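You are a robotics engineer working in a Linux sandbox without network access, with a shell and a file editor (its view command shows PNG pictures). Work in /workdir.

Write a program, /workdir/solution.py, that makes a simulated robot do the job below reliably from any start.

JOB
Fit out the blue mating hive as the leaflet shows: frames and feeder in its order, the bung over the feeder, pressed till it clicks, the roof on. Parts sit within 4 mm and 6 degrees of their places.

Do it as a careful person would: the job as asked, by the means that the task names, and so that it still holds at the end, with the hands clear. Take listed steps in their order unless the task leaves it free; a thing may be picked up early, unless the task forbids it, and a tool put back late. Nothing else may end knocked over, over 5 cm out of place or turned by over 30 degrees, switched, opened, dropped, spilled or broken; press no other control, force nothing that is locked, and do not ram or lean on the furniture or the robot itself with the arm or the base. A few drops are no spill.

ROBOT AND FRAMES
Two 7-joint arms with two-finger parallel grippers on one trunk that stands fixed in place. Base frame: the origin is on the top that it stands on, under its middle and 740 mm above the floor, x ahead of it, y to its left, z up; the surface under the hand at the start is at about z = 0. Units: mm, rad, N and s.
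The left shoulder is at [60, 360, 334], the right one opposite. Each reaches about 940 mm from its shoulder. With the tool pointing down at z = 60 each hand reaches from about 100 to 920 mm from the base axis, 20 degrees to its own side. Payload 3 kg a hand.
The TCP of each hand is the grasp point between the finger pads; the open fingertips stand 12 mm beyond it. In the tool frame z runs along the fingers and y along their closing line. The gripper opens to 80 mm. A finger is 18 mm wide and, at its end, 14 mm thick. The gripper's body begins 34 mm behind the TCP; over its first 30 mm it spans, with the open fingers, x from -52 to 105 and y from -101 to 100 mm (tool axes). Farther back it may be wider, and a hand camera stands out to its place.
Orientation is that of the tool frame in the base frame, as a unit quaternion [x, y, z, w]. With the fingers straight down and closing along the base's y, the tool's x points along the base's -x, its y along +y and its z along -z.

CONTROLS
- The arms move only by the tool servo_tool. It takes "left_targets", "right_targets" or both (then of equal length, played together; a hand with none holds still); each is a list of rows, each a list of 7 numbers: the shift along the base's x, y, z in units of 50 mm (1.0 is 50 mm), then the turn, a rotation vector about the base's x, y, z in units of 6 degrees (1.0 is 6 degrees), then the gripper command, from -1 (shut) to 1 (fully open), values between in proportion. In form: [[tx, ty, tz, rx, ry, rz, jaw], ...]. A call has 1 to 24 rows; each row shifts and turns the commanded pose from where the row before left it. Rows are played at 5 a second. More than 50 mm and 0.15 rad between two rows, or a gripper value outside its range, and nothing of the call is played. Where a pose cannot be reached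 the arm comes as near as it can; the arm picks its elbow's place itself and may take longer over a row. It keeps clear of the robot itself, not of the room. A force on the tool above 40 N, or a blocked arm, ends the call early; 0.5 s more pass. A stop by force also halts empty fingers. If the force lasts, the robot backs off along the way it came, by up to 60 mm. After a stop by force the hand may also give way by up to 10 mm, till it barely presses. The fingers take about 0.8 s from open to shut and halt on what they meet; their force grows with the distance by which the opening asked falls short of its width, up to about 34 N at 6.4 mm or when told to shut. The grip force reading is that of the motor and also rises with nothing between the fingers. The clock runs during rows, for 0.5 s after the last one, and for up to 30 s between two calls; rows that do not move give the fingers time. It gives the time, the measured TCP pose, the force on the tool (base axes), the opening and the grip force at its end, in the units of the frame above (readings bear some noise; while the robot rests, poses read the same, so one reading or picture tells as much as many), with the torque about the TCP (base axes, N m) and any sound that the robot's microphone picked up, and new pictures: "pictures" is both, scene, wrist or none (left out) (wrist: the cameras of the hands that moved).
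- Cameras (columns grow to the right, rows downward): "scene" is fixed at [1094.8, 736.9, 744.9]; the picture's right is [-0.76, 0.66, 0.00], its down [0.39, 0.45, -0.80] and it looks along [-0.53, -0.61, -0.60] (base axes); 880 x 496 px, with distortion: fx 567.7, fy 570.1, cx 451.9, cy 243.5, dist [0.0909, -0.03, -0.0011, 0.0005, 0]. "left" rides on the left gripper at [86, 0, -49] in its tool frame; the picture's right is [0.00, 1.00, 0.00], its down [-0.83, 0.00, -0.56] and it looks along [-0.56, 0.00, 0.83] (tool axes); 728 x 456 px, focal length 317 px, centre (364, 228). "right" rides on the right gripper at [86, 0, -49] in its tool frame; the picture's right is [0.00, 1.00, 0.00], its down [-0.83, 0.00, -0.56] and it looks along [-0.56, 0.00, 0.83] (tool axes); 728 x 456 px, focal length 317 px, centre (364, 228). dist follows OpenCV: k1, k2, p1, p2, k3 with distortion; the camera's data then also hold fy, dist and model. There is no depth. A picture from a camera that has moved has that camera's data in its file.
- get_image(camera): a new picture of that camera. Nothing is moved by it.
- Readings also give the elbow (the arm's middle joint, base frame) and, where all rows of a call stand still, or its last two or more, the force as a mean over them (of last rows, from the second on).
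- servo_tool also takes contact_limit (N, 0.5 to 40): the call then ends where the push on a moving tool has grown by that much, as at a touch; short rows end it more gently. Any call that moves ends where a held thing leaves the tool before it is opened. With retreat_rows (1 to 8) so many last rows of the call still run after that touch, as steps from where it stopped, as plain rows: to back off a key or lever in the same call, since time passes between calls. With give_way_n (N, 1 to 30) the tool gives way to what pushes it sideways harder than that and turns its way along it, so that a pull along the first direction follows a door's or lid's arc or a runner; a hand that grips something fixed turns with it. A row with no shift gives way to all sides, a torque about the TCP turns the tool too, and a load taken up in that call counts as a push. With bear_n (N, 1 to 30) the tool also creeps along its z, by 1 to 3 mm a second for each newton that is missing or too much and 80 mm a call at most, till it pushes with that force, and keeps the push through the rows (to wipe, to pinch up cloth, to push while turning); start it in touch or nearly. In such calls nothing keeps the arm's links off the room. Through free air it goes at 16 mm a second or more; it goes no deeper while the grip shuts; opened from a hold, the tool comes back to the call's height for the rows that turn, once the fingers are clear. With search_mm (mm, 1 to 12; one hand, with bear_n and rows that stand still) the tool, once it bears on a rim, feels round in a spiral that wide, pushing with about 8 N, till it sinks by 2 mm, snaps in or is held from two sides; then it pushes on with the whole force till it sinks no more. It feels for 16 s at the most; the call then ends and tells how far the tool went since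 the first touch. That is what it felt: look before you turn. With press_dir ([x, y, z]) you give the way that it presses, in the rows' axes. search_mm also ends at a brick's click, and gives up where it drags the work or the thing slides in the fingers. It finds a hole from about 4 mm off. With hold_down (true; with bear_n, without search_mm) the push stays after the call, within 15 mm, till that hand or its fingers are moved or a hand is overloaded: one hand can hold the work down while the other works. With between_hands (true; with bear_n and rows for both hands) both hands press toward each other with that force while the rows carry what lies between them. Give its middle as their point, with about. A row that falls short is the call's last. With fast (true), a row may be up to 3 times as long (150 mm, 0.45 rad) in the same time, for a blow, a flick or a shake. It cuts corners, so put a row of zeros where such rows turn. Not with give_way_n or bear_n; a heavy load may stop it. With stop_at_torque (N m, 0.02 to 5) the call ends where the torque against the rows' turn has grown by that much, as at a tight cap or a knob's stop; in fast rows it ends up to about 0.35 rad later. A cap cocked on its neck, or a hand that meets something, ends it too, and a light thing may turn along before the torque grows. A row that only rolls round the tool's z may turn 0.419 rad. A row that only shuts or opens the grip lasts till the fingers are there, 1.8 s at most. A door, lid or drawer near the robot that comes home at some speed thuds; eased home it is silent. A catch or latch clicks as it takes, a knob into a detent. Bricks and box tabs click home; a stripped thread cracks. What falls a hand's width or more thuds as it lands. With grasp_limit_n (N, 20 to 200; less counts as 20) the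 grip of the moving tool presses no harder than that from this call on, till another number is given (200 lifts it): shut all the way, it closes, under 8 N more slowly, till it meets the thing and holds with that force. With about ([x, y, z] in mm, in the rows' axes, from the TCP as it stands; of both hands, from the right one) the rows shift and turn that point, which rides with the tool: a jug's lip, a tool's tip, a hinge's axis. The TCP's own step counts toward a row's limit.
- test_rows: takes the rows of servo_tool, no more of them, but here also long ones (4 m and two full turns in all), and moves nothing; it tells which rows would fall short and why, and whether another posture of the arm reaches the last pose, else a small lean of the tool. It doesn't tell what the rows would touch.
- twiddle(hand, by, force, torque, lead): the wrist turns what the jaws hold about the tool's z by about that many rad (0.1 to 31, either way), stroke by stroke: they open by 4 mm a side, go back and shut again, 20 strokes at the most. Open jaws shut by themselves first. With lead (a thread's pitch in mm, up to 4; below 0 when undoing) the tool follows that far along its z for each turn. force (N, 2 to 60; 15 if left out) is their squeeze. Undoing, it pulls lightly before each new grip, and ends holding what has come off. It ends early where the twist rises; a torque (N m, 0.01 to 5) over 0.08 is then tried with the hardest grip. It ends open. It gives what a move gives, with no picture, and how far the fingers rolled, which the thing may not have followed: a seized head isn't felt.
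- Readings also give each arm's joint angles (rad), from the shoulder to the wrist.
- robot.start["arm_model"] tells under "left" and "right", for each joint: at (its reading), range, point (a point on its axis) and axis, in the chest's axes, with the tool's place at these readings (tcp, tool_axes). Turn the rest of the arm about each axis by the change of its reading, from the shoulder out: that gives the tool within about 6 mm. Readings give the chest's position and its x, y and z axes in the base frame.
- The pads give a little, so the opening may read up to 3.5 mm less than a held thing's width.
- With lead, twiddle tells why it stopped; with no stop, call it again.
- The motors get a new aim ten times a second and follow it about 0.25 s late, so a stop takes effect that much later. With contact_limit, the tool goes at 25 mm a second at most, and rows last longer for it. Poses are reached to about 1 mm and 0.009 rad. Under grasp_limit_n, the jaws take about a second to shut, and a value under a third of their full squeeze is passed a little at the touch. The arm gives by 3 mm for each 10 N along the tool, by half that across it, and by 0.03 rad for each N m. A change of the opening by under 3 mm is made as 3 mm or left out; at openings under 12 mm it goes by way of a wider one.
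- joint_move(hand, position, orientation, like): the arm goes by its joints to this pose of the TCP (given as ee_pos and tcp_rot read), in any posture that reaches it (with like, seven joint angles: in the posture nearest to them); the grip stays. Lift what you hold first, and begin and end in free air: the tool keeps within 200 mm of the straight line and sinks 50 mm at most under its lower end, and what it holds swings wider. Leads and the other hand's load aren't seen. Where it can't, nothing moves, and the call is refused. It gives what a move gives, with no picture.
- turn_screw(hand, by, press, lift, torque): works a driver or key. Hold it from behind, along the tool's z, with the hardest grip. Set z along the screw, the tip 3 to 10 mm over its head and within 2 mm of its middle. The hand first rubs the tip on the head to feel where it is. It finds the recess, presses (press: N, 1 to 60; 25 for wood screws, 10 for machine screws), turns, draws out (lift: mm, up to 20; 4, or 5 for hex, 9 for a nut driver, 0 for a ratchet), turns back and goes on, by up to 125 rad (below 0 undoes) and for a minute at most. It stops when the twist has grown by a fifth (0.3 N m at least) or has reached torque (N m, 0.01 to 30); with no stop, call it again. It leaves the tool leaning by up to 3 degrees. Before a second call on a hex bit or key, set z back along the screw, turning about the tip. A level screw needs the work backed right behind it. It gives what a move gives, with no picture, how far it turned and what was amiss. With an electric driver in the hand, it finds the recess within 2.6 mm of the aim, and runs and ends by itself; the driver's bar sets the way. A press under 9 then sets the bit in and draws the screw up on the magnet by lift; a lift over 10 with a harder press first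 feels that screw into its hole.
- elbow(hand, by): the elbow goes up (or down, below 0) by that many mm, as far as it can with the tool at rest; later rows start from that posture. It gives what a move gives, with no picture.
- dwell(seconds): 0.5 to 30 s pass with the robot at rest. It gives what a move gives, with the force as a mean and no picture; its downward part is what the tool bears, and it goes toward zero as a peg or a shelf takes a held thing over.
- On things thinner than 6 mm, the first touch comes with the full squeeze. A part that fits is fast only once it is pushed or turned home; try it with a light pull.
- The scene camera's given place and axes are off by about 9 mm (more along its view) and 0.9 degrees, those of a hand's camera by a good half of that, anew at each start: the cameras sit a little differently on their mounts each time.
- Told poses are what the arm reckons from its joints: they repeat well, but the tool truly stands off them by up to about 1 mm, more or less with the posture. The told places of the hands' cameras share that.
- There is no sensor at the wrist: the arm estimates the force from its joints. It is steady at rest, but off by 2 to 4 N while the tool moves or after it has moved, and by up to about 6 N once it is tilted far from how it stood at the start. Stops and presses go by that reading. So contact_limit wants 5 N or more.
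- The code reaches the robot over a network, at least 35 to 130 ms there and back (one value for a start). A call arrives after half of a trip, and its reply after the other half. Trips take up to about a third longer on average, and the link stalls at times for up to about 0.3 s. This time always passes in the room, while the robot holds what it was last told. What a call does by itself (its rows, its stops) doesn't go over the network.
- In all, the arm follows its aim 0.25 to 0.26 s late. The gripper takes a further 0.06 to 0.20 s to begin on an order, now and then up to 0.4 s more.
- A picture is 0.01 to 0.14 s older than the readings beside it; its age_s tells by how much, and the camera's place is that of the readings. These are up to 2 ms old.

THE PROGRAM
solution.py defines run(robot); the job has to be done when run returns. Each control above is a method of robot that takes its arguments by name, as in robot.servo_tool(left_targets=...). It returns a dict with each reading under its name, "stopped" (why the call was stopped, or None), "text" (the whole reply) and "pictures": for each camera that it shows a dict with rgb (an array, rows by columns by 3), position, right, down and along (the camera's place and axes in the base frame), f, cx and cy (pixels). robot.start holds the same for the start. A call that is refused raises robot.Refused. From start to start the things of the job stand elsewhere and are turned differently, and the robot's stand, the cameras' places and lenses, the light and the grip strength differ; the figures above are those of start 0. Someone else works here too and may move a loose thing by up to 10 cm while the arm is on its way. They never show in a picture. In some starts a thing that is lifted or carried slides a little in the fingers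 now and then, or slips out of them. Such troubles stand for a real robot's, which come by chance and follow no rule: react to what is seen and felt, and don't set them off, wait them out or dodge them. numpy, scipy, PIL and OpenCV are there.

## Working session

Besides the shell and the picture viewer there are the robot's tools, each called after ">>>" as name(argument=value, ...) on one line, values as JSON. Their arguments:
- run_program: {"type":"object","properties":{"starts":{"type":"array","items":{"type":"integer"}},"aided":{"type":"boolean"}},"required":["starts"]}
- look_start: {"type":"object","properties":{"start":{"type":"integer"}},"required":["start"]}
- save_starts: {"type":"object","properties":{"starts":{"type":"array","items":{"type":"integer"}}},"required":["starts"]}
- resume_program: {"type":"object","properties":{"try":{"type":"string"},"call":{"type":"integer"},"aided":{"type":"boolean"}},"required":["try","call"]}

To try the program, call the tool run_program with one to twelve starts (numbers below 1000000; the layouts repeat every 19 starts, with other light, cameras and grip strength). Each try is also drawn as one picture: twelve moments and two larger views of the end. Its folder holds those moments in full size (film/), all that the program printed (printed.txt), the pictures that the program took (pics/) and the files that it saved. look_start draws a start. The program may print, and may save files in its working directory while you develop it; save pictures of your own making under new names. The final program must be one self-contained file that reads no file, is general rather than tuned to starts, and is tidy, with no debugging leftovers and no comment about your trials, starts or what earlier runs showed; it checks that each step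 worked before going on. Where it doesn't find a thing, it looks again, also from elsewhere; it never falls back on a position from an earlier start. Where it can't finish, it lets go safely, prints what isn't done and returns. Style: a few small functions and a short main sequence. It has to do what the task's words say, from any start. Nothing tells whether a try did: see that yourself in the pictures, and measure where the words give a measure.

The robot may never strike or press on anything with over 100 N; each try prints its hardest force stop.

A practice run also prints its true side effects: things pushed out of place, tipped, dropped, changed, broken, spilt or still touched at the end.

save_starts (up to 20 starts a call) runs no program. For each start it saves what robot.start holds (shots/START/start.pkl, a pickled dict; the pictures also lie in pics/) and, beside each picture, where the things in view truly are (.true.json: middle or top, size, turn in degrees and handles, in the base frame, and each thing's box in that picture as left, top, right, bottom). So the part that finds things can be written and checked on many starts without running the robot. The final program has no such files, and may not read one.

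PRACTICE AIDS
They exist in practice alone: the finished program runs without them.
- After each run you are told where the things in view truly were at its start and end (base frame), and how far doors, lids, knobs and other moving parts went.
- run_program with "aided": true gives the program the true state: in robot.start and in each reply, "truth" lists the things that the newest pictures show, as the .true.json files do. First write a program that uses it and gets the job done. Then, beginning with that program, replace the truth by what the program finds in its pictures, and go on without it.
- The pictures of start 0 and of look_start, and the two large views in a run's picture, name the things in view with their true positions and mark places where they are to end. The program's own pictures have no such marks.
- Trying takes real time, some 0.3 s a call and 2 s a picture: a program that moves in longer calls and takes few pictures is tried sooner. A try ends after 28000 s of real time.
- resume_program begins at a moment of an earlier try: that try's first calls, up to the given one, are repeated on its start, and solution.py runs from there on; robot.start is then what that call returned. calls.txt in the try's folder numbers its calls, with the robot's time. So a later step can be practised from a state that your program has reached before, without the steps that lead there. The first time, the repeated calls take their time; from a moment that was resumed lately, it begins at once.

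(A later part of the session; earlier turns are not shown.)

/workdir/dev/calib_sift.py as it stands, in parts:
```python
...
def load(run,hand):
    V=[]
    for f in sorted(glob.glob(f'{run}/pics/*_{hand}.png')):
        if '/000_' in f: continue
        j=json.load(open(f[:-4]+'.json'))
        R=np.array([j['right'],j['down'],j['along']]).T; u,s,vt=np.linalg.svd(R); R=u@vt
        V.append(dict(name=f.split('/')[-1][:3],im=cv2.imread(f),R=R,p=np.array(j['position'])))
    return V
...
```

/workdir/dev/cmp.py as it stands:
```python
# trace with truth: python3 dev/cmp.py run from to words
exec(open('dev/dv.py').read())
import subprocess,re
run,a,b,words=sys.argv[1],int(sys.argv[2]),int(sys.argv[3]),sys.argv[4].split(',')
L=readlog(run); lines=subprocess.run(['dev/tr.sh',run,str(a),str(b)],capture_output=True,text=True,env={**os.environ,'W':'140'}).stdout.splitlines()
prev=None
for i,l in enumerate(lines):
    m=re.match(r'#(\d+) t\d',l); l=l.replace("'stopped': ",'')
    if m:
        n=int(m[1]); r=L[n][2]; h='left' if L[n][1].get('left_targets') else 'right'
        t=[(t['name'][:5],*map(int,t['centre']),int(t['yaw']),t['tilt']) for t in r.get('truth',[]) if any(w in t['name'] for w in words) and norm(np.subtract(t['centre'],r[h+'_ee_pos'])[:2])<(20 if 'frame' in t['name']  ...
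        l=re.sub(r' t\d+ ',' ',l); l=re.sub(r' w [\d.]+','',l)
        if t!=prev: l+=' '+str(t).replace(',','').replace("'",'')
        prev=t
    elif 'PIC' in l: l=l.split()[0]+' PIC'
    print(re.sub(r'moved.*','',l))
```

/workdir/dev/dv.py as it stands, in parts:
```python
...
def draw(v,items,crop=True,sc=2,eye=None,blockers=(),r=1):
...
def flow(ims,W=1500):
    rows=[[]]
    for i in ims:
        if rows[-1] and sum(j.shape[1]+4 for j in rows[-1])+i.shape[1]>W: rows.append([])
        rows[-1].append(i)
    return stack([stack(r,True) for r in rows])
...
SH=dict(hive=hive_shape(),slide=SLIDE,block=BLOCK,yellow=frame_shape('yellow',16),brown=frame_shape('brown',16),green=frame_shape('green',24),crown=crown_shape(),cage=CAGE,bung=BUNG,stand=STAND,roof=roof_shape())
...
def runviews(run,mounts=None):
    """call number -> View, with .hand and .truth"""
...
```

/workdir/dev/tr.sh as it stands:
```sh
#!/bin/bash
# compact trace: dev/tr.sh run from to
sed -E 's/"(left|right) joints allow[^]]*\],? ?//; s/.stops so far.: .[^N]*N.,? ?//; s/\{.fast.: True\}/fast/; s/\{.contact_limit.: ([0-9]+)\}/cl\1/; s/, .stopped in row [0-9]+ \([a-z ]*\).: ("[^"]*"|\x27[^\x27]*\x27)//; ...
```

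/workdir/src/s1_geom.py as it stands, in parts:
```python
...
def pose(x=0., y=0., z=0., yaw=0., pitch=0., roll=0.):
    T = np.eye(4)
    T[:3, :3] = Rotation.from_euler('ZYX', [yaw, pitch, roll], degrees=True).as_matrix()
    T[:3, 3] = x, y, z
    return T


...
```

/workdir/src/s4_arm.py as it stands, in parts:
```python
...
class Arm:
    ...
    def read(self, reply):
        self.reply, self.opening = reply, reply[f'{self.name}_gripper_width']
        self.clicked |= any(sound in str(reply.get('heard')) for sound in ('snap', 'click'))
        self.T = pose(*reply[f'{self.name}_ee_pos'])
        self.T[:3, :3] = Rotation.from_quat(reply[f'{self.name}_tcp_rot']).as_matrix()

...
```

```bash
cd /workdir && export OMP_NUM_THREADS=1 && python3 dev/cmp.py 013_start40 2 16 cage,crown | cut -c1-150 | grep -v rel; cat > v/t42.py <<'E'
exec(open('dev/dv.py').read())
import re
def lineups(run,n):
    t=open(glob.glob(f'runs/{run}*/trace.txt')[0]).read().split(f'#{n} ')[1].split('\n#')[0]
    return [(m[1],pose(*map(float,m[2].split()))) for m in re.finditer(r'(?:line_up|seated) (\w+) \d+/\d+ \[([^\]]*)\]',t)]
if __name__=='__main__':
    run=sys.argv[1]; S=pickle.load(open(glob.glob('runs/'+sys.argv[2])[0],'rb')); V=runviews(run,dict(zip(('left','right'),[m for m,_ in S['arms']]))); ims=[]
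    for n in map(int,sys.argv[3].split(',')):
        U=lineups(run,n); names=sys.argv[4].split(',')
        im=draw(V[n],[(SH[k],T) for k,(_,T) in zip(names,U)],sc=2,r=1.2,crop=False); c=eval(sys.argv[5]) if len(sys.argv)>5 else (0,728,0,456)
        ims.append(im[2*c[2]:2*c[3],2*c[0]:2*c[1]])
    cv2.imwrite('v/a.png',flow(ims))
E
python3 v/t42.py 013_start40 010_start40/state_9_240.pkl 9,11 cage,crown '(180,540,0,456)'
```

```text
#2 take>travel r18 fast [649.3 -333.4 139.6 174.6 0.1 -0.7] F [-0.5 -1.2 -1.7]  [(queen 649 -331 46 85 0)]
#3 PIC
 put take queen cage [650 -331.5 10.5 85.3 0.1 0.1] mark 0.90
#4 take>move r2 [649.6 -332.1 115.8 175.4 -0.2 0.1] F [-1.5 -3.6 -0.1] 
#5 take>feel r8 cl9 [650.7 -331 80.4 175.4 -0.2 0.1] F [-1.6 -1.6 -3.5] 
#6 take>fingers r1 [650.7 -331 80.6 175.4 -0.2 0.1] F [-1.6 -1.6 -3.4]  [(queen 649 -331 46 85 1)]
#7 take r3 [650.9 -331.2 104.5 175.4 0 0.1] F [-0.5 -1.1 -2.8]  [(queen 650 -331 70 85 1)]
#8 insert>insert>travel r16 [406.9 -128.2 265.5 -179.2 -0.2 0] F [0.4 -1.2 -2]  [(crown 405 -93 164 91 0) (queen 405 -128 231 91 1)]
#9 PIC
 line_up orange 57/85 [405.8 -128.3 195.1 90.8 0.1 -0.1] 
 line_up wood 244/281 [405.3 -92.6 149.7 90.8 -0.1 0] 
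 line_up orange 77/86 [403.4 -128.8 193.8 90.8 0.5 1.1] 
 line_up wood 210/267 [406.2 -93.2 150 91.2 0 0] 
 ERR [0.2 0.6 0.2]
#10 insert>insert>move r3 [408.9 -129.3 240.1 -178.9 1.2 -0.7] F [-0.6 0.3 -1.2]  [(crown 405 -93 164 91 0) (queen 408 -129 206 91 1)]
#11 PIC
 line_up orange 77/86 [406.9 -129 168.4 91.1 -0.2 -0.2] 
 line_up wood 193/255 [406.3 -93.1 149.9 91.2 0 0] 
 line_up orange 80/87 [407.1 -129.2 168.4 91 0 -0.2] 
 line_up wood 208/255 [407 -93.4 149.8 91 0 0.1] 
 ERR [-0.9 0.6 0.3]
#12 insert>insert>enter_straight>move r2 [408.9 -130.6 235.2 -178.4 0.9 -0.8] F [-1.3 -0.4 0.6]  [(crown 405 -93 164 91 0) (queen 408 -130 200 92 1)]
#13 insert>insert>enter_straight>feel r8 cl7 [409 -130 228.1 -178.9 0.8 -0.6] F [-1.2 0.4 2.3] {"r7 TOUCH"} [(crown 405 -93 164 91 0) (queen 408 -130 
#14 insert>insert>enter_straight r3 {'bear_n': 8, 'search_mm': 3, 'press_dir': [0, 0, -1]} [406.5 -130.7 176.7 -179.2 -0.2 -1] F [0 -0. [(crown 405 -9
#15 insert>move r8 [406.3 -131 267 -179.2 -0.2 -1] F [-2.4 -1.1 -1.8]  [(crown 405 -94 164 91 0) (queen 405 -130 232 91 1)]
#16 insert>insert>travel r6 [409.7 -129.8 266.7 -178.7 0.7 -0.5] F [-2.5 -0.9 -2]  [(crown 405 -94 164 91 0) (queen 409 -130 232 91 1)]
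```

View /workdir/v/a.png

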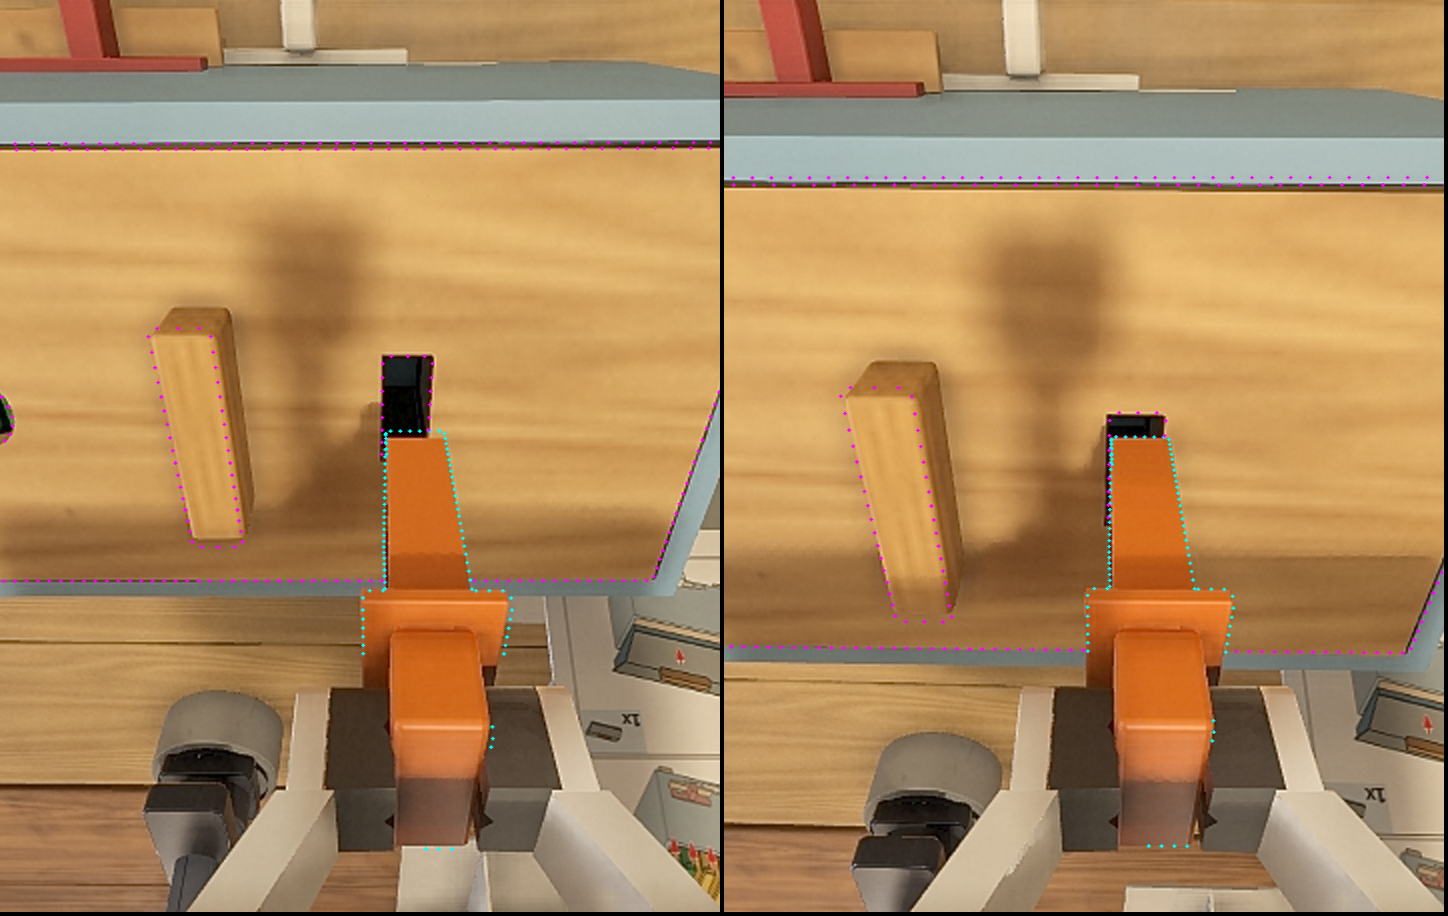

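```bash
cd /workdir && export OMP_NUM_THREADS=1 && python3 dev/cmp.py 010_start43 334 362 bung,crown | cut -c1-150 | grep -v "line_up\|PIC"; python3 v/t42.py 010_start43 010_start43/state_10_333.pkl 341,343 bung,crown '(180,540,0,456)'
```

```text
#334 take>travel l20 fast [477.7 -53.1 102.3 0.5 0 0.1] F [0.5 0.9 -1.7]  [(cork  478 -53 32 93 0)]
 put take bung [478.3 -52.5 19.4 0.4 0 0] mark 0.90
#336 take>move l2 [478.2 -52.5 77 0.5 0 0.1] F [-0.9 -0.6 -0.2] 
#337 take>feel l8 cl9 [478.7 -52.3 42.2 0.5 0 0.1] F [-0.5 1.1 1.9] 
#338 take>fingers l1 [478.6 -52.4 42.3 0.5 0 0.1] F [-0.3 1 2.1] 
#339 take l3 [478.7 -52.8 66.3 0.5 0 0.1] F [0.4 0.4 -1]  [(cork  478 -54 56 93 0)]
#340 insert>travel l18 [374 336.3 222.5 -28.8 0.2 -0.4] F [-0.8 0.5 0.5]  [(crown 377 247 164 91 0) (cork  374 336 212 64 1)]
 rel [89.1 1.7 50 -120 -0.4 -0.3]
 rel [87.1 0.7 49.4 -120.3 -1.9 -0.3]
#342 insert>move l3 [375.8 338.8 192.5 -28.4 2.3 0.1] F [0.3 1 -1]  [(crown 377 247 164 91 0) (cork  375 339 182 64 2)]
 rel [90.1 -0.7 19.5 -119.9 0 0.2]
 rel [89.6 -1.4 18.4 -119.9 -1.4 0.2]
#344 insert>move l2 [374.8 338.6 185.2 -28.5 3.5 -0.2] F [-0.7 2 0.6]  [(crown 377 247 164 91 0) (cork  374 339 174 64 4)]
#345 insert>feel l7 cl9 [375.2 338.7 179.9 -28.5 3.5 -0.2] F [0 2 0] {"r6 TOUCH"} [(crown 377 247 164 91 0) (cork  374 339 169 64 4)]
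#346 insert>move l2 [374.2 339.4 193.8 -28.5 4 0] F [-0.8 1.2 -1.5]  [(crown 377 247 164 91 0) (cork  373 340 183 64 5)]
 rel [90.6 0.5 19.7 -120 0.3 0.1]
 rel [90.4 0.2 19.3 -119.9 -0.3 0.1]
#348 insert>move l2 [373.8 338.7 185.3 -28.5 3.5 -0.2] F [0.8 0.6 0.4]  [(crown 377 247 164 91 0) (cork  373 339 175 64 4)]
#349 insert>feel l7 cl9 [374.4 339.3 180 -28.4 3.6 -0.1] F [1.3 0.4 2] {"r7 TOUCH"} [(crown 377 247 164 91 0) (cork  373 340 169 64 4)]
#350 insert>move l2 [374.3 338.6 194.2 -28.4 3.6 -0.1] F [-0.4 1.4 -1.8]  [(crown 377 247 164 91 0) (cork  373 339 183 64 4)]
 rel [89.6 -0.5 19.5 -119.9 0 -0.1]
 rel [89.4 0.1 19.5 -119.9 -0.5 0]
#352 insert>move l2 [374.6 338.4 185.9 -28.4 3.6 -0.1] F [-0.4 1.1 -0.2]  [(crown 377 247 164 91 0) (cork  374 339 175 64 4)]
#353 insert>feel l7 cl9 [375 338.6 179.6 -28.8 3.9 0.1] F [-0.5 -0.2 -0.1] {"r7 TOUCH"} [(crown 377 247 164 91 0) (cork  374 339 169 64 6)]
#354 insert>feel l4 cl9 [374.8 339 179.7 -28.8 3.9 0.1] F [0.6 -0.4 0] {"r4 TOUCH"}
#355 insert>feel l4 cl12 [374.8 339.1 179.7 -28.3 3.5 -0.1] F [-0.5 2.1 0.4] {"r4 TOUCH"} [(crown 377 247 164 91 0) (cork  374 339 169 64 5)]
#356 insert>move l2 [373.6 338.4 194.1 -28.3 3.5 -0.2] F [-0.4 2 -0.2]  [(crown 377 247 164 91 0) (cork  373 339 183 64 5)]
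 rel [89.2 -0.1 19.5 -119.8 -0.1 -0.2]
 rel [89.2 -0.1 19.5 -119.8 0.3 -0.2]
#358 insert>move l2 [372.2 338.6 186 -28.3 3.5 -0.2] F [0.4 1.8 -0.4]  [(crown 377 247 164 91 0) (cork  372 339 175 64 5)]
#359 insert>feel l7 cl9 [372.5 338.2 179.6 -28.6 3.7 0.2] F [0.7 -0.1 0.1] {"r7 TOUCH"} [(crown 377 247 164 91 0) (cork  372 339 169 64 6)]
#360 insert>feel l4 cl9 [372.5 338.2 179.5 -28.6 3.6 0.3] F [0.7 -1.5 -1.1] {"r4 TOUCH"} [(crown 377 247 164 91 0) (cork  372 339 169 64 7)]
#361 insert>feel l4 cl12 [372.7 338.3 178.9 -28.7 3.8 0] F [0.9 -0.1 0.4] {"r4 TOUCH"} [(crown 377 248 164 91 0) (cork  371 339 169 65 13)]
#362 press l8 {'bear_n': 30, 'press_dir': [0, 0, -1]} [375.6 337.5 176.6 -28.9 3.3 -0.1] F [-3.3 1.1 29.1]  [(crown 377 248 164 91 0) (cork  373 338 1
```

View /workdir/v/a.png

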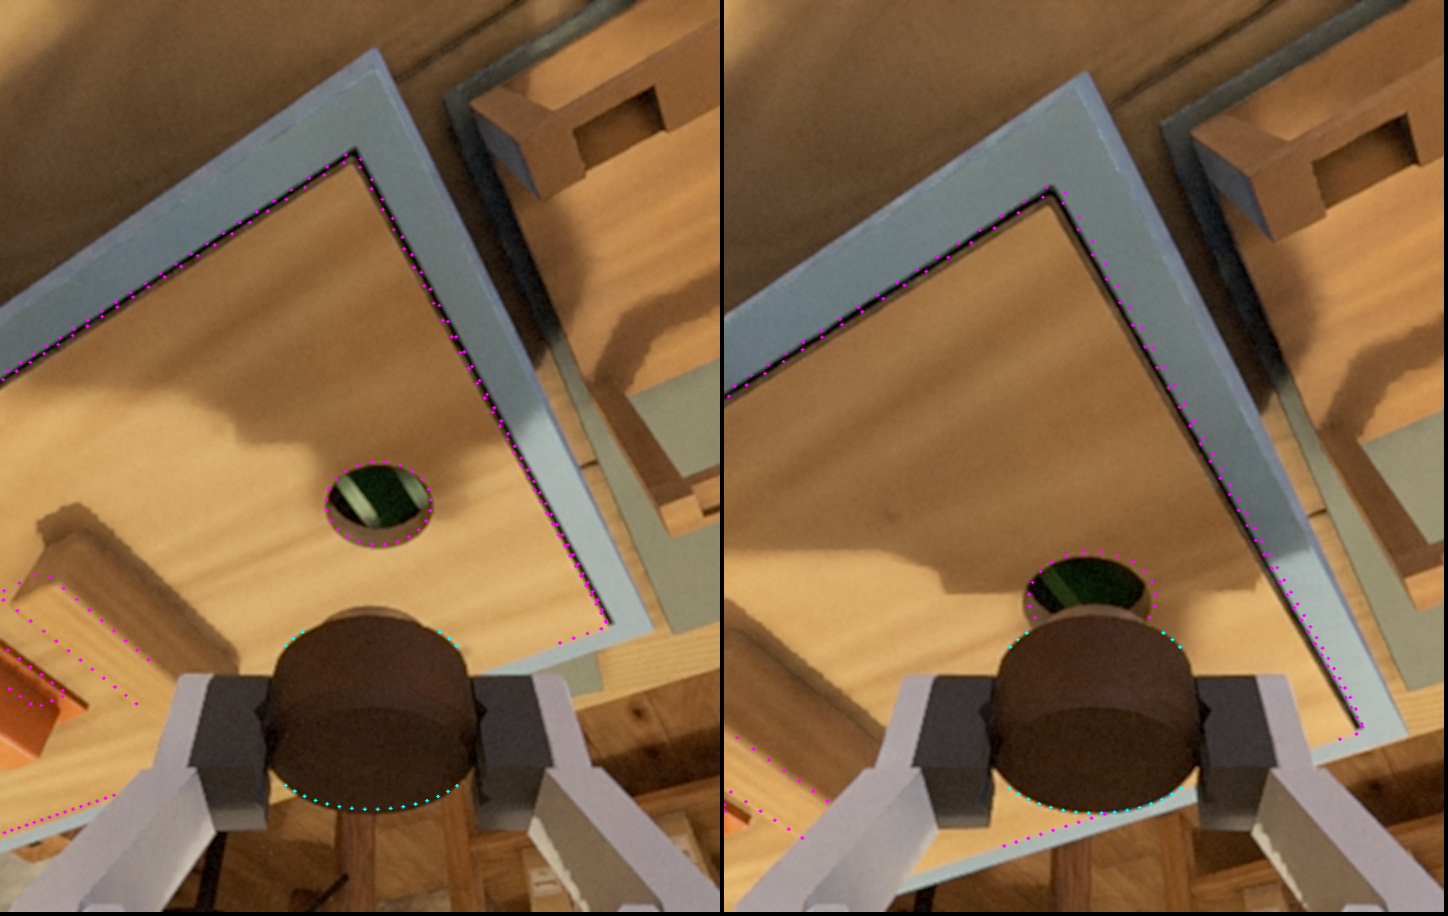

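```bash
cd /workdir; wc -l src/*.py; cat src/s4_arm.py
```

```text
  163 src/s1_geom.py
  149 src/s2_parts.py
  219 src/s3_see.py
  120 src/s4_arm.py
  492 src/s5_job.py
 1143 total


# ---------------------------------------------------------------- moving

class Arm:
    """One arm with its camera. All moves start from T, the pose that it last read."""

    def __init__(self, robot, name):
        self.robot, self.name, self.side = robot, name, 1 if name == 'left' else -1
        self.shoulder = np.array([60, 360 * self.side, 334])
        self.jaw, self.load, self.clicked = 1., None, False
        self.read(robot.start)
        picture = robot.start['pictures'][name]
        eye = pose(*picture['position'])
        eye[:3, :3] = Rotation.from_matrix(np.transpose([picture[k] for k in ('right', 'down', 'along')])).as_matrix()
        self.mount, self.slack = inv(self.T) @ eye, (8, .6)

    def read(self, reply):
        self.reply, self.opening = reply, reply[f'{self.name}_gripper_width']
        self.clicked |= any(sound in str(reply.get('heard')) for sound in ('snap', 'click'))
        self.T = pose(*reply[f'{self.name}_ee_pos'])
        self.T[:3, :3] = Rotation.from_quat(reply[f'{self.name}_tcp_rot']).as_matrix()

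    def look(self):
        picture = self.robot.get_image(camera=self.name)['pictures'][self.name]
        return View(picture, self.T, self.mount, self.opening, self.slack)

    def bearing(self, point):
        return np.degrees(np.arctan2(point[1] - self.shoulder[1], point[0] - self.shoulder[0]))

    def easy_yaw(self, point):
        """The yaw that puts the last joint in the middle of its range."""
        return self.bearing(point) - 45 * self.side

    def ease(self, T):
        """How far a pose lies within the arm's reach (mm) and the wrist's range (degrees)."""
        x, y, z = apply(inv(T), self.shoulder)
        span = np.hypot(np.hypot(x, y) - 88, z + 207)
        return min(708 - span, span - 185, 160 - abs(wrap(tool_angles(T)[0] - self.easy_yaw(T[:3, 3]))))

    def wrist(self, T):
        """Points on the wrist, which stands out from the tool's axis toward the shoulder."""
        x, y, _ = apply(inv(T), self.shoulder)
        return apply(T @ pose(z=-207, yaw=np.degrees(np.arctan2(y, x))), WRIST.points)

    def aimed(self, target, distance, yaw, lean):
        """The pose from which the camera looks at a point."""
        T = tool(0, 0, 0, yaw, lean)
        T[:3, 3] = target - apply(T @ self.mount, [0, 0, distance])
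        return T

    def line(self, start, goal, step, turn=8.):
        """Poses from start to goal; large turns go the way that the wrist can follow."""
        first, last = tool_angles(start), tool_angles(goal)
        change = wrap(last[0] - first[0])
        if abs(change) > 15:
            now = self.bearing(self.T[:3, 3]) + self.side * np.degrees(self.reply[f'{self.name}_joint angles'][6])
            easy = self.easy_yaw(goal[:3, 3])
            change = easy + wrap(last[0] - easy) - now - wrap(first[0] - now)
        begin = np.r_[start[:3, 3], first]
        way = np.r_[goal[:3, 3] - start[:3, 3], change, last[1:] - first[1:]]
        count = int(max(norm(way[:3]) / step, abs(way[3:]).sum() / turn)) + 1
        return [tool(*(begin + way * k / count)) for k in range(1, count + 1)]

    def play(self, poses, **options):
        """Goes through the poses; tells whether nothing stopped it."""
        rows = [[*(step_between(A, B) / np.repeat((50, 6), 3)).tolist(), self.jaw]
                for A, B in zip([self.T, *poses], poses)]
        for k in range(0, len(rows), 24):
            self.read(self.robot.servo_tool(**{f'{self.name}_targets': rows[k:k + 24]}, **options))
            if self.load and self.opening < self.load.width - 4:
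                part, self.load = self.load, None
                part.put(part.T)
                raise Setback(f'the {part.name} slipped out')
            if self.reply['stopped']:
                return False
        return True

    def follow(self, poses, **options):
        if not self.play([*poses, poses[-1]], **options) or not close(self.T, poses[-1], 15, 5):
            raise Setback(f'the {self.name} arm was held up')

    def move(self, goal, step=30):
        self.follow(self.line(self.T, goal, step))

    def feel(self, goal, step, force=9):
        """Moves in short steps till the goal or a touch; tells how far it is from the goal."""
        self.play(self.line(self.T, goal, step), contact_limit=force)
        return norm(goal[:3, 3] - self.T[:3, 3])

    def set_opening(self, opening):
        self.jaw = opening / 40 - 1

    def fingers(self, opening):
        self.set_opening(opening)
        self.play([self.T])

    def travel(self, goal, kit):
        """Goes up, across at the least height that clears all things, and down."""
        part = self.load
        load = [apply(part.local @ pose(z=-z), np.r_[part.shape.points, part.shape.corners])
                for z in (0, .7 * part.droop)] if part else []
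        points = np.vstack([HAND.points, finger_points(self.opening), *load])
        sweep = [self.T, *self.line(self.T, goal, 18, 6)]

        def over(poses, height):
            return [raised(T, max(0, height - T[2, 3])) for T in poses]

        def clear(height):
            swept = np.vstack([np.r_[apply(T, points), self.wrist(T)] for T in over(sweep, height)])
            return swept[:, 2].min() > 22 and kit.room(swept, part) > 16

        step, turn = (45, 8) if part else (60, 14)
        across = over([self.T, *self.line(self.T, goal, step, turn)], bisect(range(500), False, key=clear))
        self.follow([*self.line(self.T, across[0], step), *across, across[-1], *self.line(across[-1], goal, 35)],
                    fast=not part)


def finger_points(opening):
    return np.vstack([apply(pose(yaw=turn) @ pose(y=opening / 2), FINGERTIP.points) for turn in (0, 180)])
```

```bash
cd /workdir; cat src/s5_job.py
```

```text
# ---------------------------------------------------------------- finding things

LOOSE = (5, 5, 2, 1, 1, 5)            # spreads of a pose: of a thing that was roughly seen,
ASKEW = (5, 5, 4, 7, 7, 5)            # of one that may lean on something,
STANDING = (8, 8, .2, .05, .05, 3)    # of the hive on the table,
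KNOWN = (2, 2, .6, .12, .12, .8)      # of a thing that was seen from near by,
HELD = (1.5, .1, 1, .15, 1, .12)      # and of a part between the fingers, in the tool's axes
NEAR, FAR = (8, 5, 3, 2), (22, 14, 8, 5, 3, 2)


class Bench:
    """Both arms and the kit. One arm works at a time; the other waits at its side."""

    def __init__(self, robot):
        self.arms = [Arm(robot, 'left'), Arm(robot, 'right')]
        self.kit = Kit()

    def park(self, arm):
        home = tool(320, 600 * arm.side, 430, arm.easy_yaw((320, 600 * arm.side)))
        if not close(arm.T, home, 30, 30):
            arm.travel(home, self.kit)

    def use(self, arm):
        self.park(self.arms[arm is self.arms[0]])
        return arm

    def look_down(self, x, y, distance=380, arm=None):
        """A view of a place on the table from above."""
        arm = arm or self.arms[int(y < -60)]
        poses = [arm.aimed((x, y, 0), distance, yaw, lean) for lean in (30, 15, 0) for yaw in (0, -60 * arm.side)]
        arm.set_opening(80)
        self.use(arm).travel(max(poses, key=lambda T: min(arm.ease(T), 15)), self.kit)
        return arm.look()


def best(marked):
    return max(marked, key=lambda pair: pair[0], default=(0, None))


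def rate(kit, view, thing, T):
    """Fits a thing near the pose T; gives a mark from 0 to 1 and the fitted pose."""
    blockers = kit.placed(thing)
    guess = Guess(thing.shape, T, LOOSE)
    fit([view], [guess], blockers, (5, 3, 2))
    taken = any(norm(other[:3, 3] - guess.T[:3, 3]) < 8 and shape.colour == thing.shape.colour
                for shape, other in blockers)
    return guess.support * (1 + tint(view, thing.shape, guess.T, blockers)) / 2 * (not taken), guess.T


def candidates(kit, view, thing):
    """Poses at which a thing may be in this view."""
    area = (180, 760), (view.eye[1, 3] - 560, view.eye[1, 3] + 560)
    feeder = kit.frames[-1]
    if thing in kit.frames[:-1] and thing.local is None:
        return [feeder.T @ pose(40 * k) for k in range(-5, 6)]
    errors = (0, -12, 12) if view.slack[0] > 1 else (0,)
    found = [T for z in errors for T in search(view, thing.shape, thing.floor + z, area, thing.turn, 5)]
    if thing is kit.stand:
        for T in search(view, BUNG, kit.bung.floor, area, 1, 3):
            found += search(view, STAND, 0, T[:2, 3:] + (-60, 60), 360, 2)
    if thing in (kit.stand, kit.crown):
        found += [T @ pose(yaw=180) for T in found]
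    if thing is kit.bung:
        found.append(kit.stand.T @ pose(-50, 0, thing.floor))
    return found


def spot(kit, views, thing):
    """The mark and the pose of the best match for a thing; one that is partly hidden counts less."""
    matches = []
    for view in views:
        for mark, T in (rate(kit, view, thing, T) for T in candidates(kit, view, thing)):
            shown = view.shows(apply(T, top_probes(thing.shape)[0]), view.eye, kit.placed(thing)).mean()
            matches.append((mark * min(1, .5 + .6 * shown), T))
    return best(matches)


def find(bench, thing, views=()):
    """Finds a thing in the given views or from other places; a doubtful match gets a closer look."""
    places = [] if thing.local is None else [thing.T[:2, 3]]
    places += [(x, y, 470) for x in (540, 400) for y in (150, 520, -250)]
    for views in chain([views], ([bench.look_down(*place)] for place in places)):
        mark, T = spot(bench.kit, views, thing)
        if .45 < mark < .74:
            x, y, _ = T[:3, 3]
            again, other = spot(bench.kit, [bench.look_down(x, y + 110 * np.sign(y - 200), 360)], thing)
            mark, T = (mark + again) / 2 + .12 if again and close(T, other, 6, 360) else again, other
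        if mark > .66:
            return thing.put(T)
    raise Setback(f'the {thing.name} is not to be seen')


def measure(kit, view, thing, starts, sigma=LOOSE):
    """Fits a thing that is expected near one of these poses; gives the share of its edges found and the pose."""
    fits, shifts = [], [(0, 0, NEAR), (0, 0, FAR), (7, 0, NEAR), (-7, 0, NEAR), (0, 7, NEAR), (0, -7, NEAR)]
    for (x, y, reaches), T in product(shifts, starts):
        guess = Guess(thing.shape, pose(x, y) @ T, sigma)
        fit([view], [guess], kit.placed(thing), reaches)
        fits.append((guess.support, guess.T))
        if guess.support > .85:
            break
    return best(fits)


def refresh(bench, thing, arm=None):
    """Measures a thing that lies flat anew."""
    view = bench.look_down(*thing.T[:2, 3], 420, arm)
    support, T = measure(bench.kit, view, thing, [thing.flat()], STANDING)
    if support > .65:
        thing.put(T)
    else:
        find(bench, thing, [view])


def calibrate(bench, arm, overview):
    """Measures how the camera truly sits on the hand, from views of the hive from several sides."""
    hive, views = bench.kit.hive, [overview]
    middle = apply(hive.T, [0, 0, 100])
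    for turn, wish in ((90, 0), (0, 25), (-90, -5)):
        poses = [arm.aimed(middle, 320, arm.easy_yaw(middle) + turn * arm.side, lean)
                 for lean in sorted(range(-25, 45, 5), key=lambda lean: abs(lean - wish))]
        bench.use(arm).travel(max(poses, key=lambda T: min(arm.ease(T), 25)), bench.kit)
        views.append(arm.look())

    def trial(offset, turn):
        mount = arm.mount @ pose(z=offset[2])
        for view in views:
            view.eye = view.tool @ mount
        guess = Guess(hive.shape, pose(*hive.T[:2, 3] + offset[:2], hive.floor, heading(hive.T) + turn), STANDING)
        mount = mount @ fit(views, [guess], reaches=(16, 10, 6, 4, 3, 2))
        return 2 * guess.found - guess.sought, (guess, mount)

    spread = np.diag([9, 9, 14])
    for offsets in ([(0, 0, 0)], [*spread, *-spread], [*spread, *-spread]):
        guess, arm.mount = best(trial(offset, turn) for offset in offsets for turn in (0, 180))[1]
        hive.put(guess.T)
        if guess.support > .85:
            break
    if guess.support < .7:
        raise Setback(f'the {arm.name} camera could not be calibrated')
    overview.eye = overview.tool @ arm.mount
    arm.slack = overview.slack = (.5, .15)


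def survey(bench):
    """Calibrates both cameras and finds all things."""
    kit, views = bench.kit, []
    for arm, y in zip(bench.arms[::-1], (-230, 340)):
        arm.travel(arm.aimed((510, y, 0), 540, 0, 30), kit)
        views.append(arm.look())
    find(bench, kit.hive, views)
    for arm, view in zip(bench.arms[::-1], views):
        calibrate(bench, arm, view)
    for thing in (kit.stand, kit.frames[-1], *kit.parts):
        if thing.local is None:
            find(bench, thing, views)
    for part in (kit.hive, *kit.parts):
        part.home = part.T
    for frame in kit.frames:
        kit.things.append(Thing('rack', RACK_BAY, 0, 180))
        kit.things[-1].put(frame.T)


# ---------------------------------------------------------------- taking and putting

def hand_room(kit, part, T):
    """How much room the hand has at this pose; the fingers need less than its body."""
    body, tips = apply(T, HAND.points), apply(T, finger_points(part.opening))
    return min(kit.room(body, part), kit.room(tips, part) + 8, body[:, 2].min() - 10)


def canted(angle):
    """A sideways tilt of the tool about its pads."""
    return pose(z=8) @ pose(roll=angle) @ pose(z=-8)


def plan(bench, part, holds, goals):
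    """The best arm, hold, cant and goal for taking a part to one of the goals, each a list of poses; or None."""
    choices = []
    for yaw, lean in holds:
        hold = part.hold(yaw, lean)
        rooms = {cant: hand_room(bench.kit, part, part.T @ hold @ canted(cant)) for cant in part.cants}
        cant = max(rooms, key=lambda cant: min(rooms[cant], 7) - abs(cant) / 20)
        start = part.T @ hold @ canted(cant)
        for k, goal in enumerate(goals if rooms[cant] > 3 else []):
            room = min(rooms[cant], *(hand_room(bench.kit, part, T @ hold) for T in goal))
            for arm in bench.arms:
                poses = start, raised(start, 60), *(T @ hold for T in goal)
                ease = min(min(arm.ease(T), 2 * bench.kit.room(arm.wrist(T), part) - 12) for T in poses)
                way = abs(wrap(heading(goal[0]) - heading(part.T))) + norm((goal[0] - part.T)[:2, 3])
                mark = 2 * min(room, 14) + min(ease, 30) - abs(lean) / 2 - way / 30 + 5 * (arm.side > 0)
                if room > -4 and ease > 0:
                    choices.append((mark, (arm, hold, canted(cant), k)))
    return best(choices)[1]


def take(bench, part, arm, hold, cant):
    """Looks at the part from close by and takes it; tells False where it has been moved."""
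    kit = bench.kit
    arm.set_opening(part.opening)
    bench.use(arm).travel(raised(part.T @ hold @ cant, 60), kit)
    view, expected = arm.look(), part.T
    support, T = measure(kit, view, part, [expected, part.flat()])
    if support < .7:
        support, T = best([(support + .05, T), measure(kit, view, part, [expected, part.flat()], ASKEW)])
    if support < .6:
        find(bench, part)
        return False
    part.put(pose(*T[:3, 3], heading(expected)) if part.turn == 1 else T)
    if not close(expected, part.T, 12, 8):
        return False
    grasp = part.T @ hold @ cant
    arm.move(raised(grasp, 35))
    if arm.feel(grasp, 5) > 3:
        arm.move(raised(arm.T, 50))
        raise Setback(f'something is in the way of the {part.name}')
    arm.fingers(0)
    if abs(arm.opening - part.width + .5) > 2.5:
        let_go(arm, part)
        raise Setback(f'the fingers missed the {part.name}')
    arm.load, arm.clicked = part, False
    part.home = part.T if close(part.T, part.home, 12, 360) else part.home
    part.put(arm.T @ centred(inv(arm.T @ inv(cant)) @ part.T, hold), arm)
    arm.follow([raised(arm.T, 5), *arm.line(raised(arm.T, 10), raised(arm.T @ inv(cant), 24), 15, 6)])
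    return True


def centred(grip, hold):
    """The part's pose in the tool's axes once the fingers have shut and squared it."""
    x, _, z, _, tilt, _ = step_between(np.eye(4), grip @ hold)
    return pose(x, 0, z, pitch=tilt) @ inv(hold)


def release(arm, part):
    if arm.load:
        arm.load = None
        part.put(part.T)
    arm.fingers(part.opening if part.opening > 30 else part.width + 5)


def let_go(arm, part):
    """Opens the fingers and lifts the hand off the part."""
    release(arm, part)
    arm.move(raised(arm.T, 60) @ pose(z=-10))


def set_down(bench, arm, part, goal):
    """Stands the held part at a pose, or on what it meets there."""
    target = goal @ inv(part.local)
    arm.travel(raised(target, 25 + part.droop), bench.kit)
    above = arm.feel(raised(target, -1), 2.5, 7)
    if part.droop and above > 6:    # it hangs nose down, and lies flat as it is drawn backward
        arm.feel(pose(*goal[:3, 1] * -above) @ target, 2, 15)
    let_go(arm, part)


def shift(bench, part, goals):
    """Stands a part at one of these poses."""
    for _ in range(3):
        choice = plan(bench, part, part.holds(), [[T] for T in goals])
        if not choice:
            break
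        arm, hold, cant, k = choice
        if take(bench, part, arm, hold, cant):
            return set_down(bench, arm, part, goals[k])
    raise Setback(f'the {part.name} cannot be taken')


# ---------------------------------------------------------------- fitting

NUDGES = [(0, 0, 0), (.5, .8, 1), (-.5, -.8, -1), (-1, 1.2, 2), (1, -1.2, -2)]


def line_up(kit, arm, part):
    """Measures the held part and its host in one picture; tells whether the host is where it was."""
    view, trials = arm.look(), []
    for looser, reaches in ((1, (12, *NEAR)), (4, FAR)):
        held = Guess(part.shape, part.T, np.multiply(HELD, looser), arm.T)
        host = Guess(part.host.shape, part.host.flat(), np.multiply(KNOWN, (looser, looser, 1, 1, 1, looser)))
        fit([view], [held, host], kit.placed(part, part.host), reaches)
        trials.append((held.support + host.support - looser / 40, (held, host)))
    held, host = best(trials)[1]
    if held.support < .53:
        arm.move(raised(arm.T, 40))
        raise Setback(f'the {part.name} has shifted in the fingers')
    part.put(held.T, arm)
    if host.support > .55:
        part.host.put(host.T, part.host.parent)
    return host.support > .55 or host.sought < 30


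def enter_corner_first(arm, part, seat, nudge):
    """Lowers one corner of a snug board into its host, draws it into the host's corner and levels it."""
    corner = pose(*part.shape.corners.max(0)[:2])
    steps = (-3, 13, 2, 4), (-3, 3, 2, 4), (2.5, 3, 2, 4), (2.5, 3, 0, 4), (2.5, 3, 0, 0), (1, -1, 0, 0)
    poses = [part.outside(seat, height) @ corner @ pose(aside, aside, 0, 0, pitch, -roll) @ inv(corner) @ inv(part.local)
             for aside, height, pitch, roll in steps]
    arm.move(poses[0])
    arm.play([T for A, B in pairwise(poses) for T in [*arm.line(A, B, 2.5, 1), B]], contact_limit=14)


def enter_straight(arm, part, seat, nudge):
    """Moves the part in along its way, a little aside by the nudge."""
    def target(distance):
        aside = part.host.T[:3, :3] @ (nudge * (1 - np.abs(part.way)))
        return pose(*aside) @ part.outside(seat, distance) @ inv(part.local)

    arm.move(target(part.stops[1] - 3))
    arm.feel(target(max(part.depth - 8, part.short, 1)), 1.8, 7 if part.peg else 9)
    if part.peg and part.distance(seat) > part.depth - 3:
        arm.play([arm.T] * 3, bear_n=8, search_mm=3, press_dir=[0, 0, -1])
        nudge = apply(inv(part.host.T), part.T[:3, 3]) - seat[:3, 3]
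    if part.distance(seat) < part.depth - 3:
        for force in (9, 12):
            if part.distance(seat) > part.short + 1.5 + 3 * (part.depth == 8 and part.peg):
                arm.feel(target(part.short - .5), 4 if part.depth > 30 else 1.5, force)


def insert(kit, arm, part, seat):
    """Brings the held part to its seat; where it is blocked, it backs off and lines up anew."""
    far, near = part.stops
    enter = enter_corner_first if part is kit.crown else enter_straight
    arm.travel(part.outside(seat, far) @ inv(part.local), kit)
    for nudge in NUDGES if line_up(kit, arm, part) else []:
        arm.move(part.outside(seat, near) @ inv(part.local), 20)
        line_up(kit, arm, part)
        enter(arm, part, seat, nudge)
        if part.distance(seat) < part.short + (5 if part is kit.bung else 2.5):
            return
    arm.move(part.outside(seat, far) @ inv(part.local), 20)
    raise Setback(f'the {part.name} does not find its seat')


def press(arm):
    """Presses the held bung down till it clicks."""
    arm.play([arm.T] * 8, bear_n=30, press_dir=[0, 0, -1])
    for step in (1, 2):
        if not arm.clicked:
            arm.play(arm.line(arm.T, raised(arm.T, -16), step))
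    if not arm.clicked:
        raise Setback('the bung did not click')


def push_home(bench, part, arm=None):
    """Pushes the end of a part's handle with the shut fingertips."""
    touch = raised(tool(0, part.shape.corners[:, 1].min() - 12, 2.5, 90, part.lean), 15)
    start = part.outside(part.seat, part.distance(part.seat) + 8) @ touch
    if arm:
        release(arm, part)
        arm.move(start)
    else:
        arm = bench.use(max(bench.arms, key=lambda arm: arm.ease(start)))
        arm.travel(start, bench.kit)
    arm.fingers(0)
    arm.feel(part.outside(part.seat, -1) @ touch, 2, 12)
    arm.move(pose(*part.host.T[:3, :3] @ part.way * 10) @ arm.T)
    arm.move(raised(arm.T, 60))
    return seated(bench.kit, arm, part, part.seat)


def seated(kit, arm, part, seat):
    """Looks whether the part sits in its seat, and notes where it is."""
    view, guesses = arm.look(), []
    for distance in (0, min(part.depth, 12)):
        own, host = Guess(part.shape, part.outside(seat, distance), LOOSE), Guess(part.host.shape, part.host.T, KNOWN)
        fit([view], [own, host], kit.placed(part, part.host))
        guesses.append((own.support, own, host))
    support, own, host = best(guesses)
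    part.put(own.T)
    if support < .55:
        raise Setback(f'the {part.name} is not seen in its place')
    part.host.put(host.T, part.host.parent)
    leeway = 3 if host.found else 10
    good = abs(part.distance(seat)) < 2.5 and close(own.T, part.outside(seat, 0), leeway, 5)
    if good:
        part.put(part.outside(seat, 0), part.host)
        part.floor = part.T[2, 3]
    return good


def clear_front(bench):
    """Makes room for the slide: the hive's front turned outward, the block on the crown board."""
    kit = bench.kit
    hive, block, slide, crown = kit.hive, kit.block, kit.slide, kit.crown
    lane = np.mgrid[-85:86:10, -290:-100:10, 15:16].reshape(3, -1).T
    needed = np.vstack([lane, apply(block.seat @ pose(y=-block.short) @ block.hold(90, block.lean), HAND.points)])
    if abs(wrap(heading(hive.T) - 90)) > 20 or kit.room(apply(hive.T, needed), hive, block, slide) < -4:
        y = hive.T[1, 3]
        views = [bench.look_down(450, y + side, 450) for side in (-150, 120)]
        covered = covered_table(views, kit.placed(), ((270, 540), (y - 290, y + 290)))
        hand = apply(slide.T @ slide.hold(90, 0), HAND.points)

        def free(T):
            room = min(kit.room(apply(T, needed), hive, block, slide) + 8, 3 * hive.shape.gap(T, covered),
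                       kit.room(apply(T, hive.shape.corners), hive), hive.shape.gap(T, hand))
            return room - norm(T[:2, 3] - (400, y)) / 100

        places = (pose(x, y + dy, 0, 90) for x in range(360, 421, 5) for dy in range(-120, 121, 4))
        shift(bench, hive, [max(places, key=free)])
        refresh(bench, hive)
    if block.shape.gap(block.T, apply(hive.T, lane)) < 5:
        refresh(bench, crown)
        shift(bench, block, [crown.T @ pose(x, 0, 8, 90 - heading(crown.T)) for x in (-85, 75)])


def plan_fitting(bench, part):
    goals = [[part.outside(seat, d) for d in (part.stops[0], part.short)] for seat in part.seats()]
    return plan(bench, part, [(90, part.lean)] if part.short else part.holds(), goals)


def make_ready(bench, part):
    """Lays a part on the slide's mat, turned so that it can be taken with the hold that fits it in."""
    kit, now, places = bench.kit, part.T, []
    x, y, _ = apply(kit.slide.home, kit.slide.shape.middle)
    for aside, turn in product((0, 45, 90), range(0, 181, 15)):
        part.put(pose(x, y + aside, part.floor, turn) @ pose(*-part.shape.middle[:2]))
        if kit.room(apply(part.T, part.shape.points), part) > 5 and plan_fitting(bench, part):
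            places.append(part.T)
    part.put(now)
    shift(bench, part, places)


def install(bench, part):
    """Takes a part to its seat and tells whether it sits there; False also where it was only made ready."""
    kit = bench.kit
    if part.short:
        distance = part.distance(part.seat)
        if distance < part.depth - 3 and close(part.T, part.outside(part.seat, distance), 5, 8):
            return push_home(bench, part)
    if part is kit.slide:
        clear_front(bench)
    choice = plan_fitting(bench, part)
    if not choice and part.short:
        return make_ready(bench, part)
    if not choice:
        raise Setback(f'the {part.name} cannot be taken')
    arm, hold, cant, k = choice
    seat = part.seats()[k]
    if part is kit.roof:
        refresh(bench, kit.hive, arm)
    if not take(bench, part, arm, hold, cant):
        return False
    insert(kit, arm, part, seat)
    if part.short:
        return push_home(bench, part, arm)
    if part is kit.bung:
        press(arm)
    let_go(arm, part)
    return seated(kit, arm, part, seat)


def put_back(bench):
    """Stands what the hands hold where it was taken from."""
    for arm in bench.arms:
        if arm.load:
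            set_down(bench, arm, arm.load, arm.load.home)


def attempt(bench, part):
    """Installs a part; after a setback it looks for the hive and the part again and starts anew."""
    lost = False
    for _ in range(6):
        try:
            if lost:
                put_back(bench)
                refresh(bench, bench.kit.hive)
                find(bench, part)
            lost = False
            if install(bench, part):
                return
        except Setback as trouble:
            print(f'Trying again, as {trouble}.')
            lost = True
    raise Setback(f'the {part.name} would not go into its place')


def run(robot):
    bench = Bench(robot)
    to_do = list(bench.kit.parts)
    try:
        survey(bench)
        while to_do:
            attempt(bench, to_do[0])
            to_do.pop(0)
    except (Setback, robot.Refused) as trouble:
        print(f'Stopped, as {trouble}. Not fitted:', ', '.join(part.name for part in to_do))
    with suppress(Setback, robot.Refused):
        put_back(bench)
        for arm in bench.arms:
            bench.park(arm)
```

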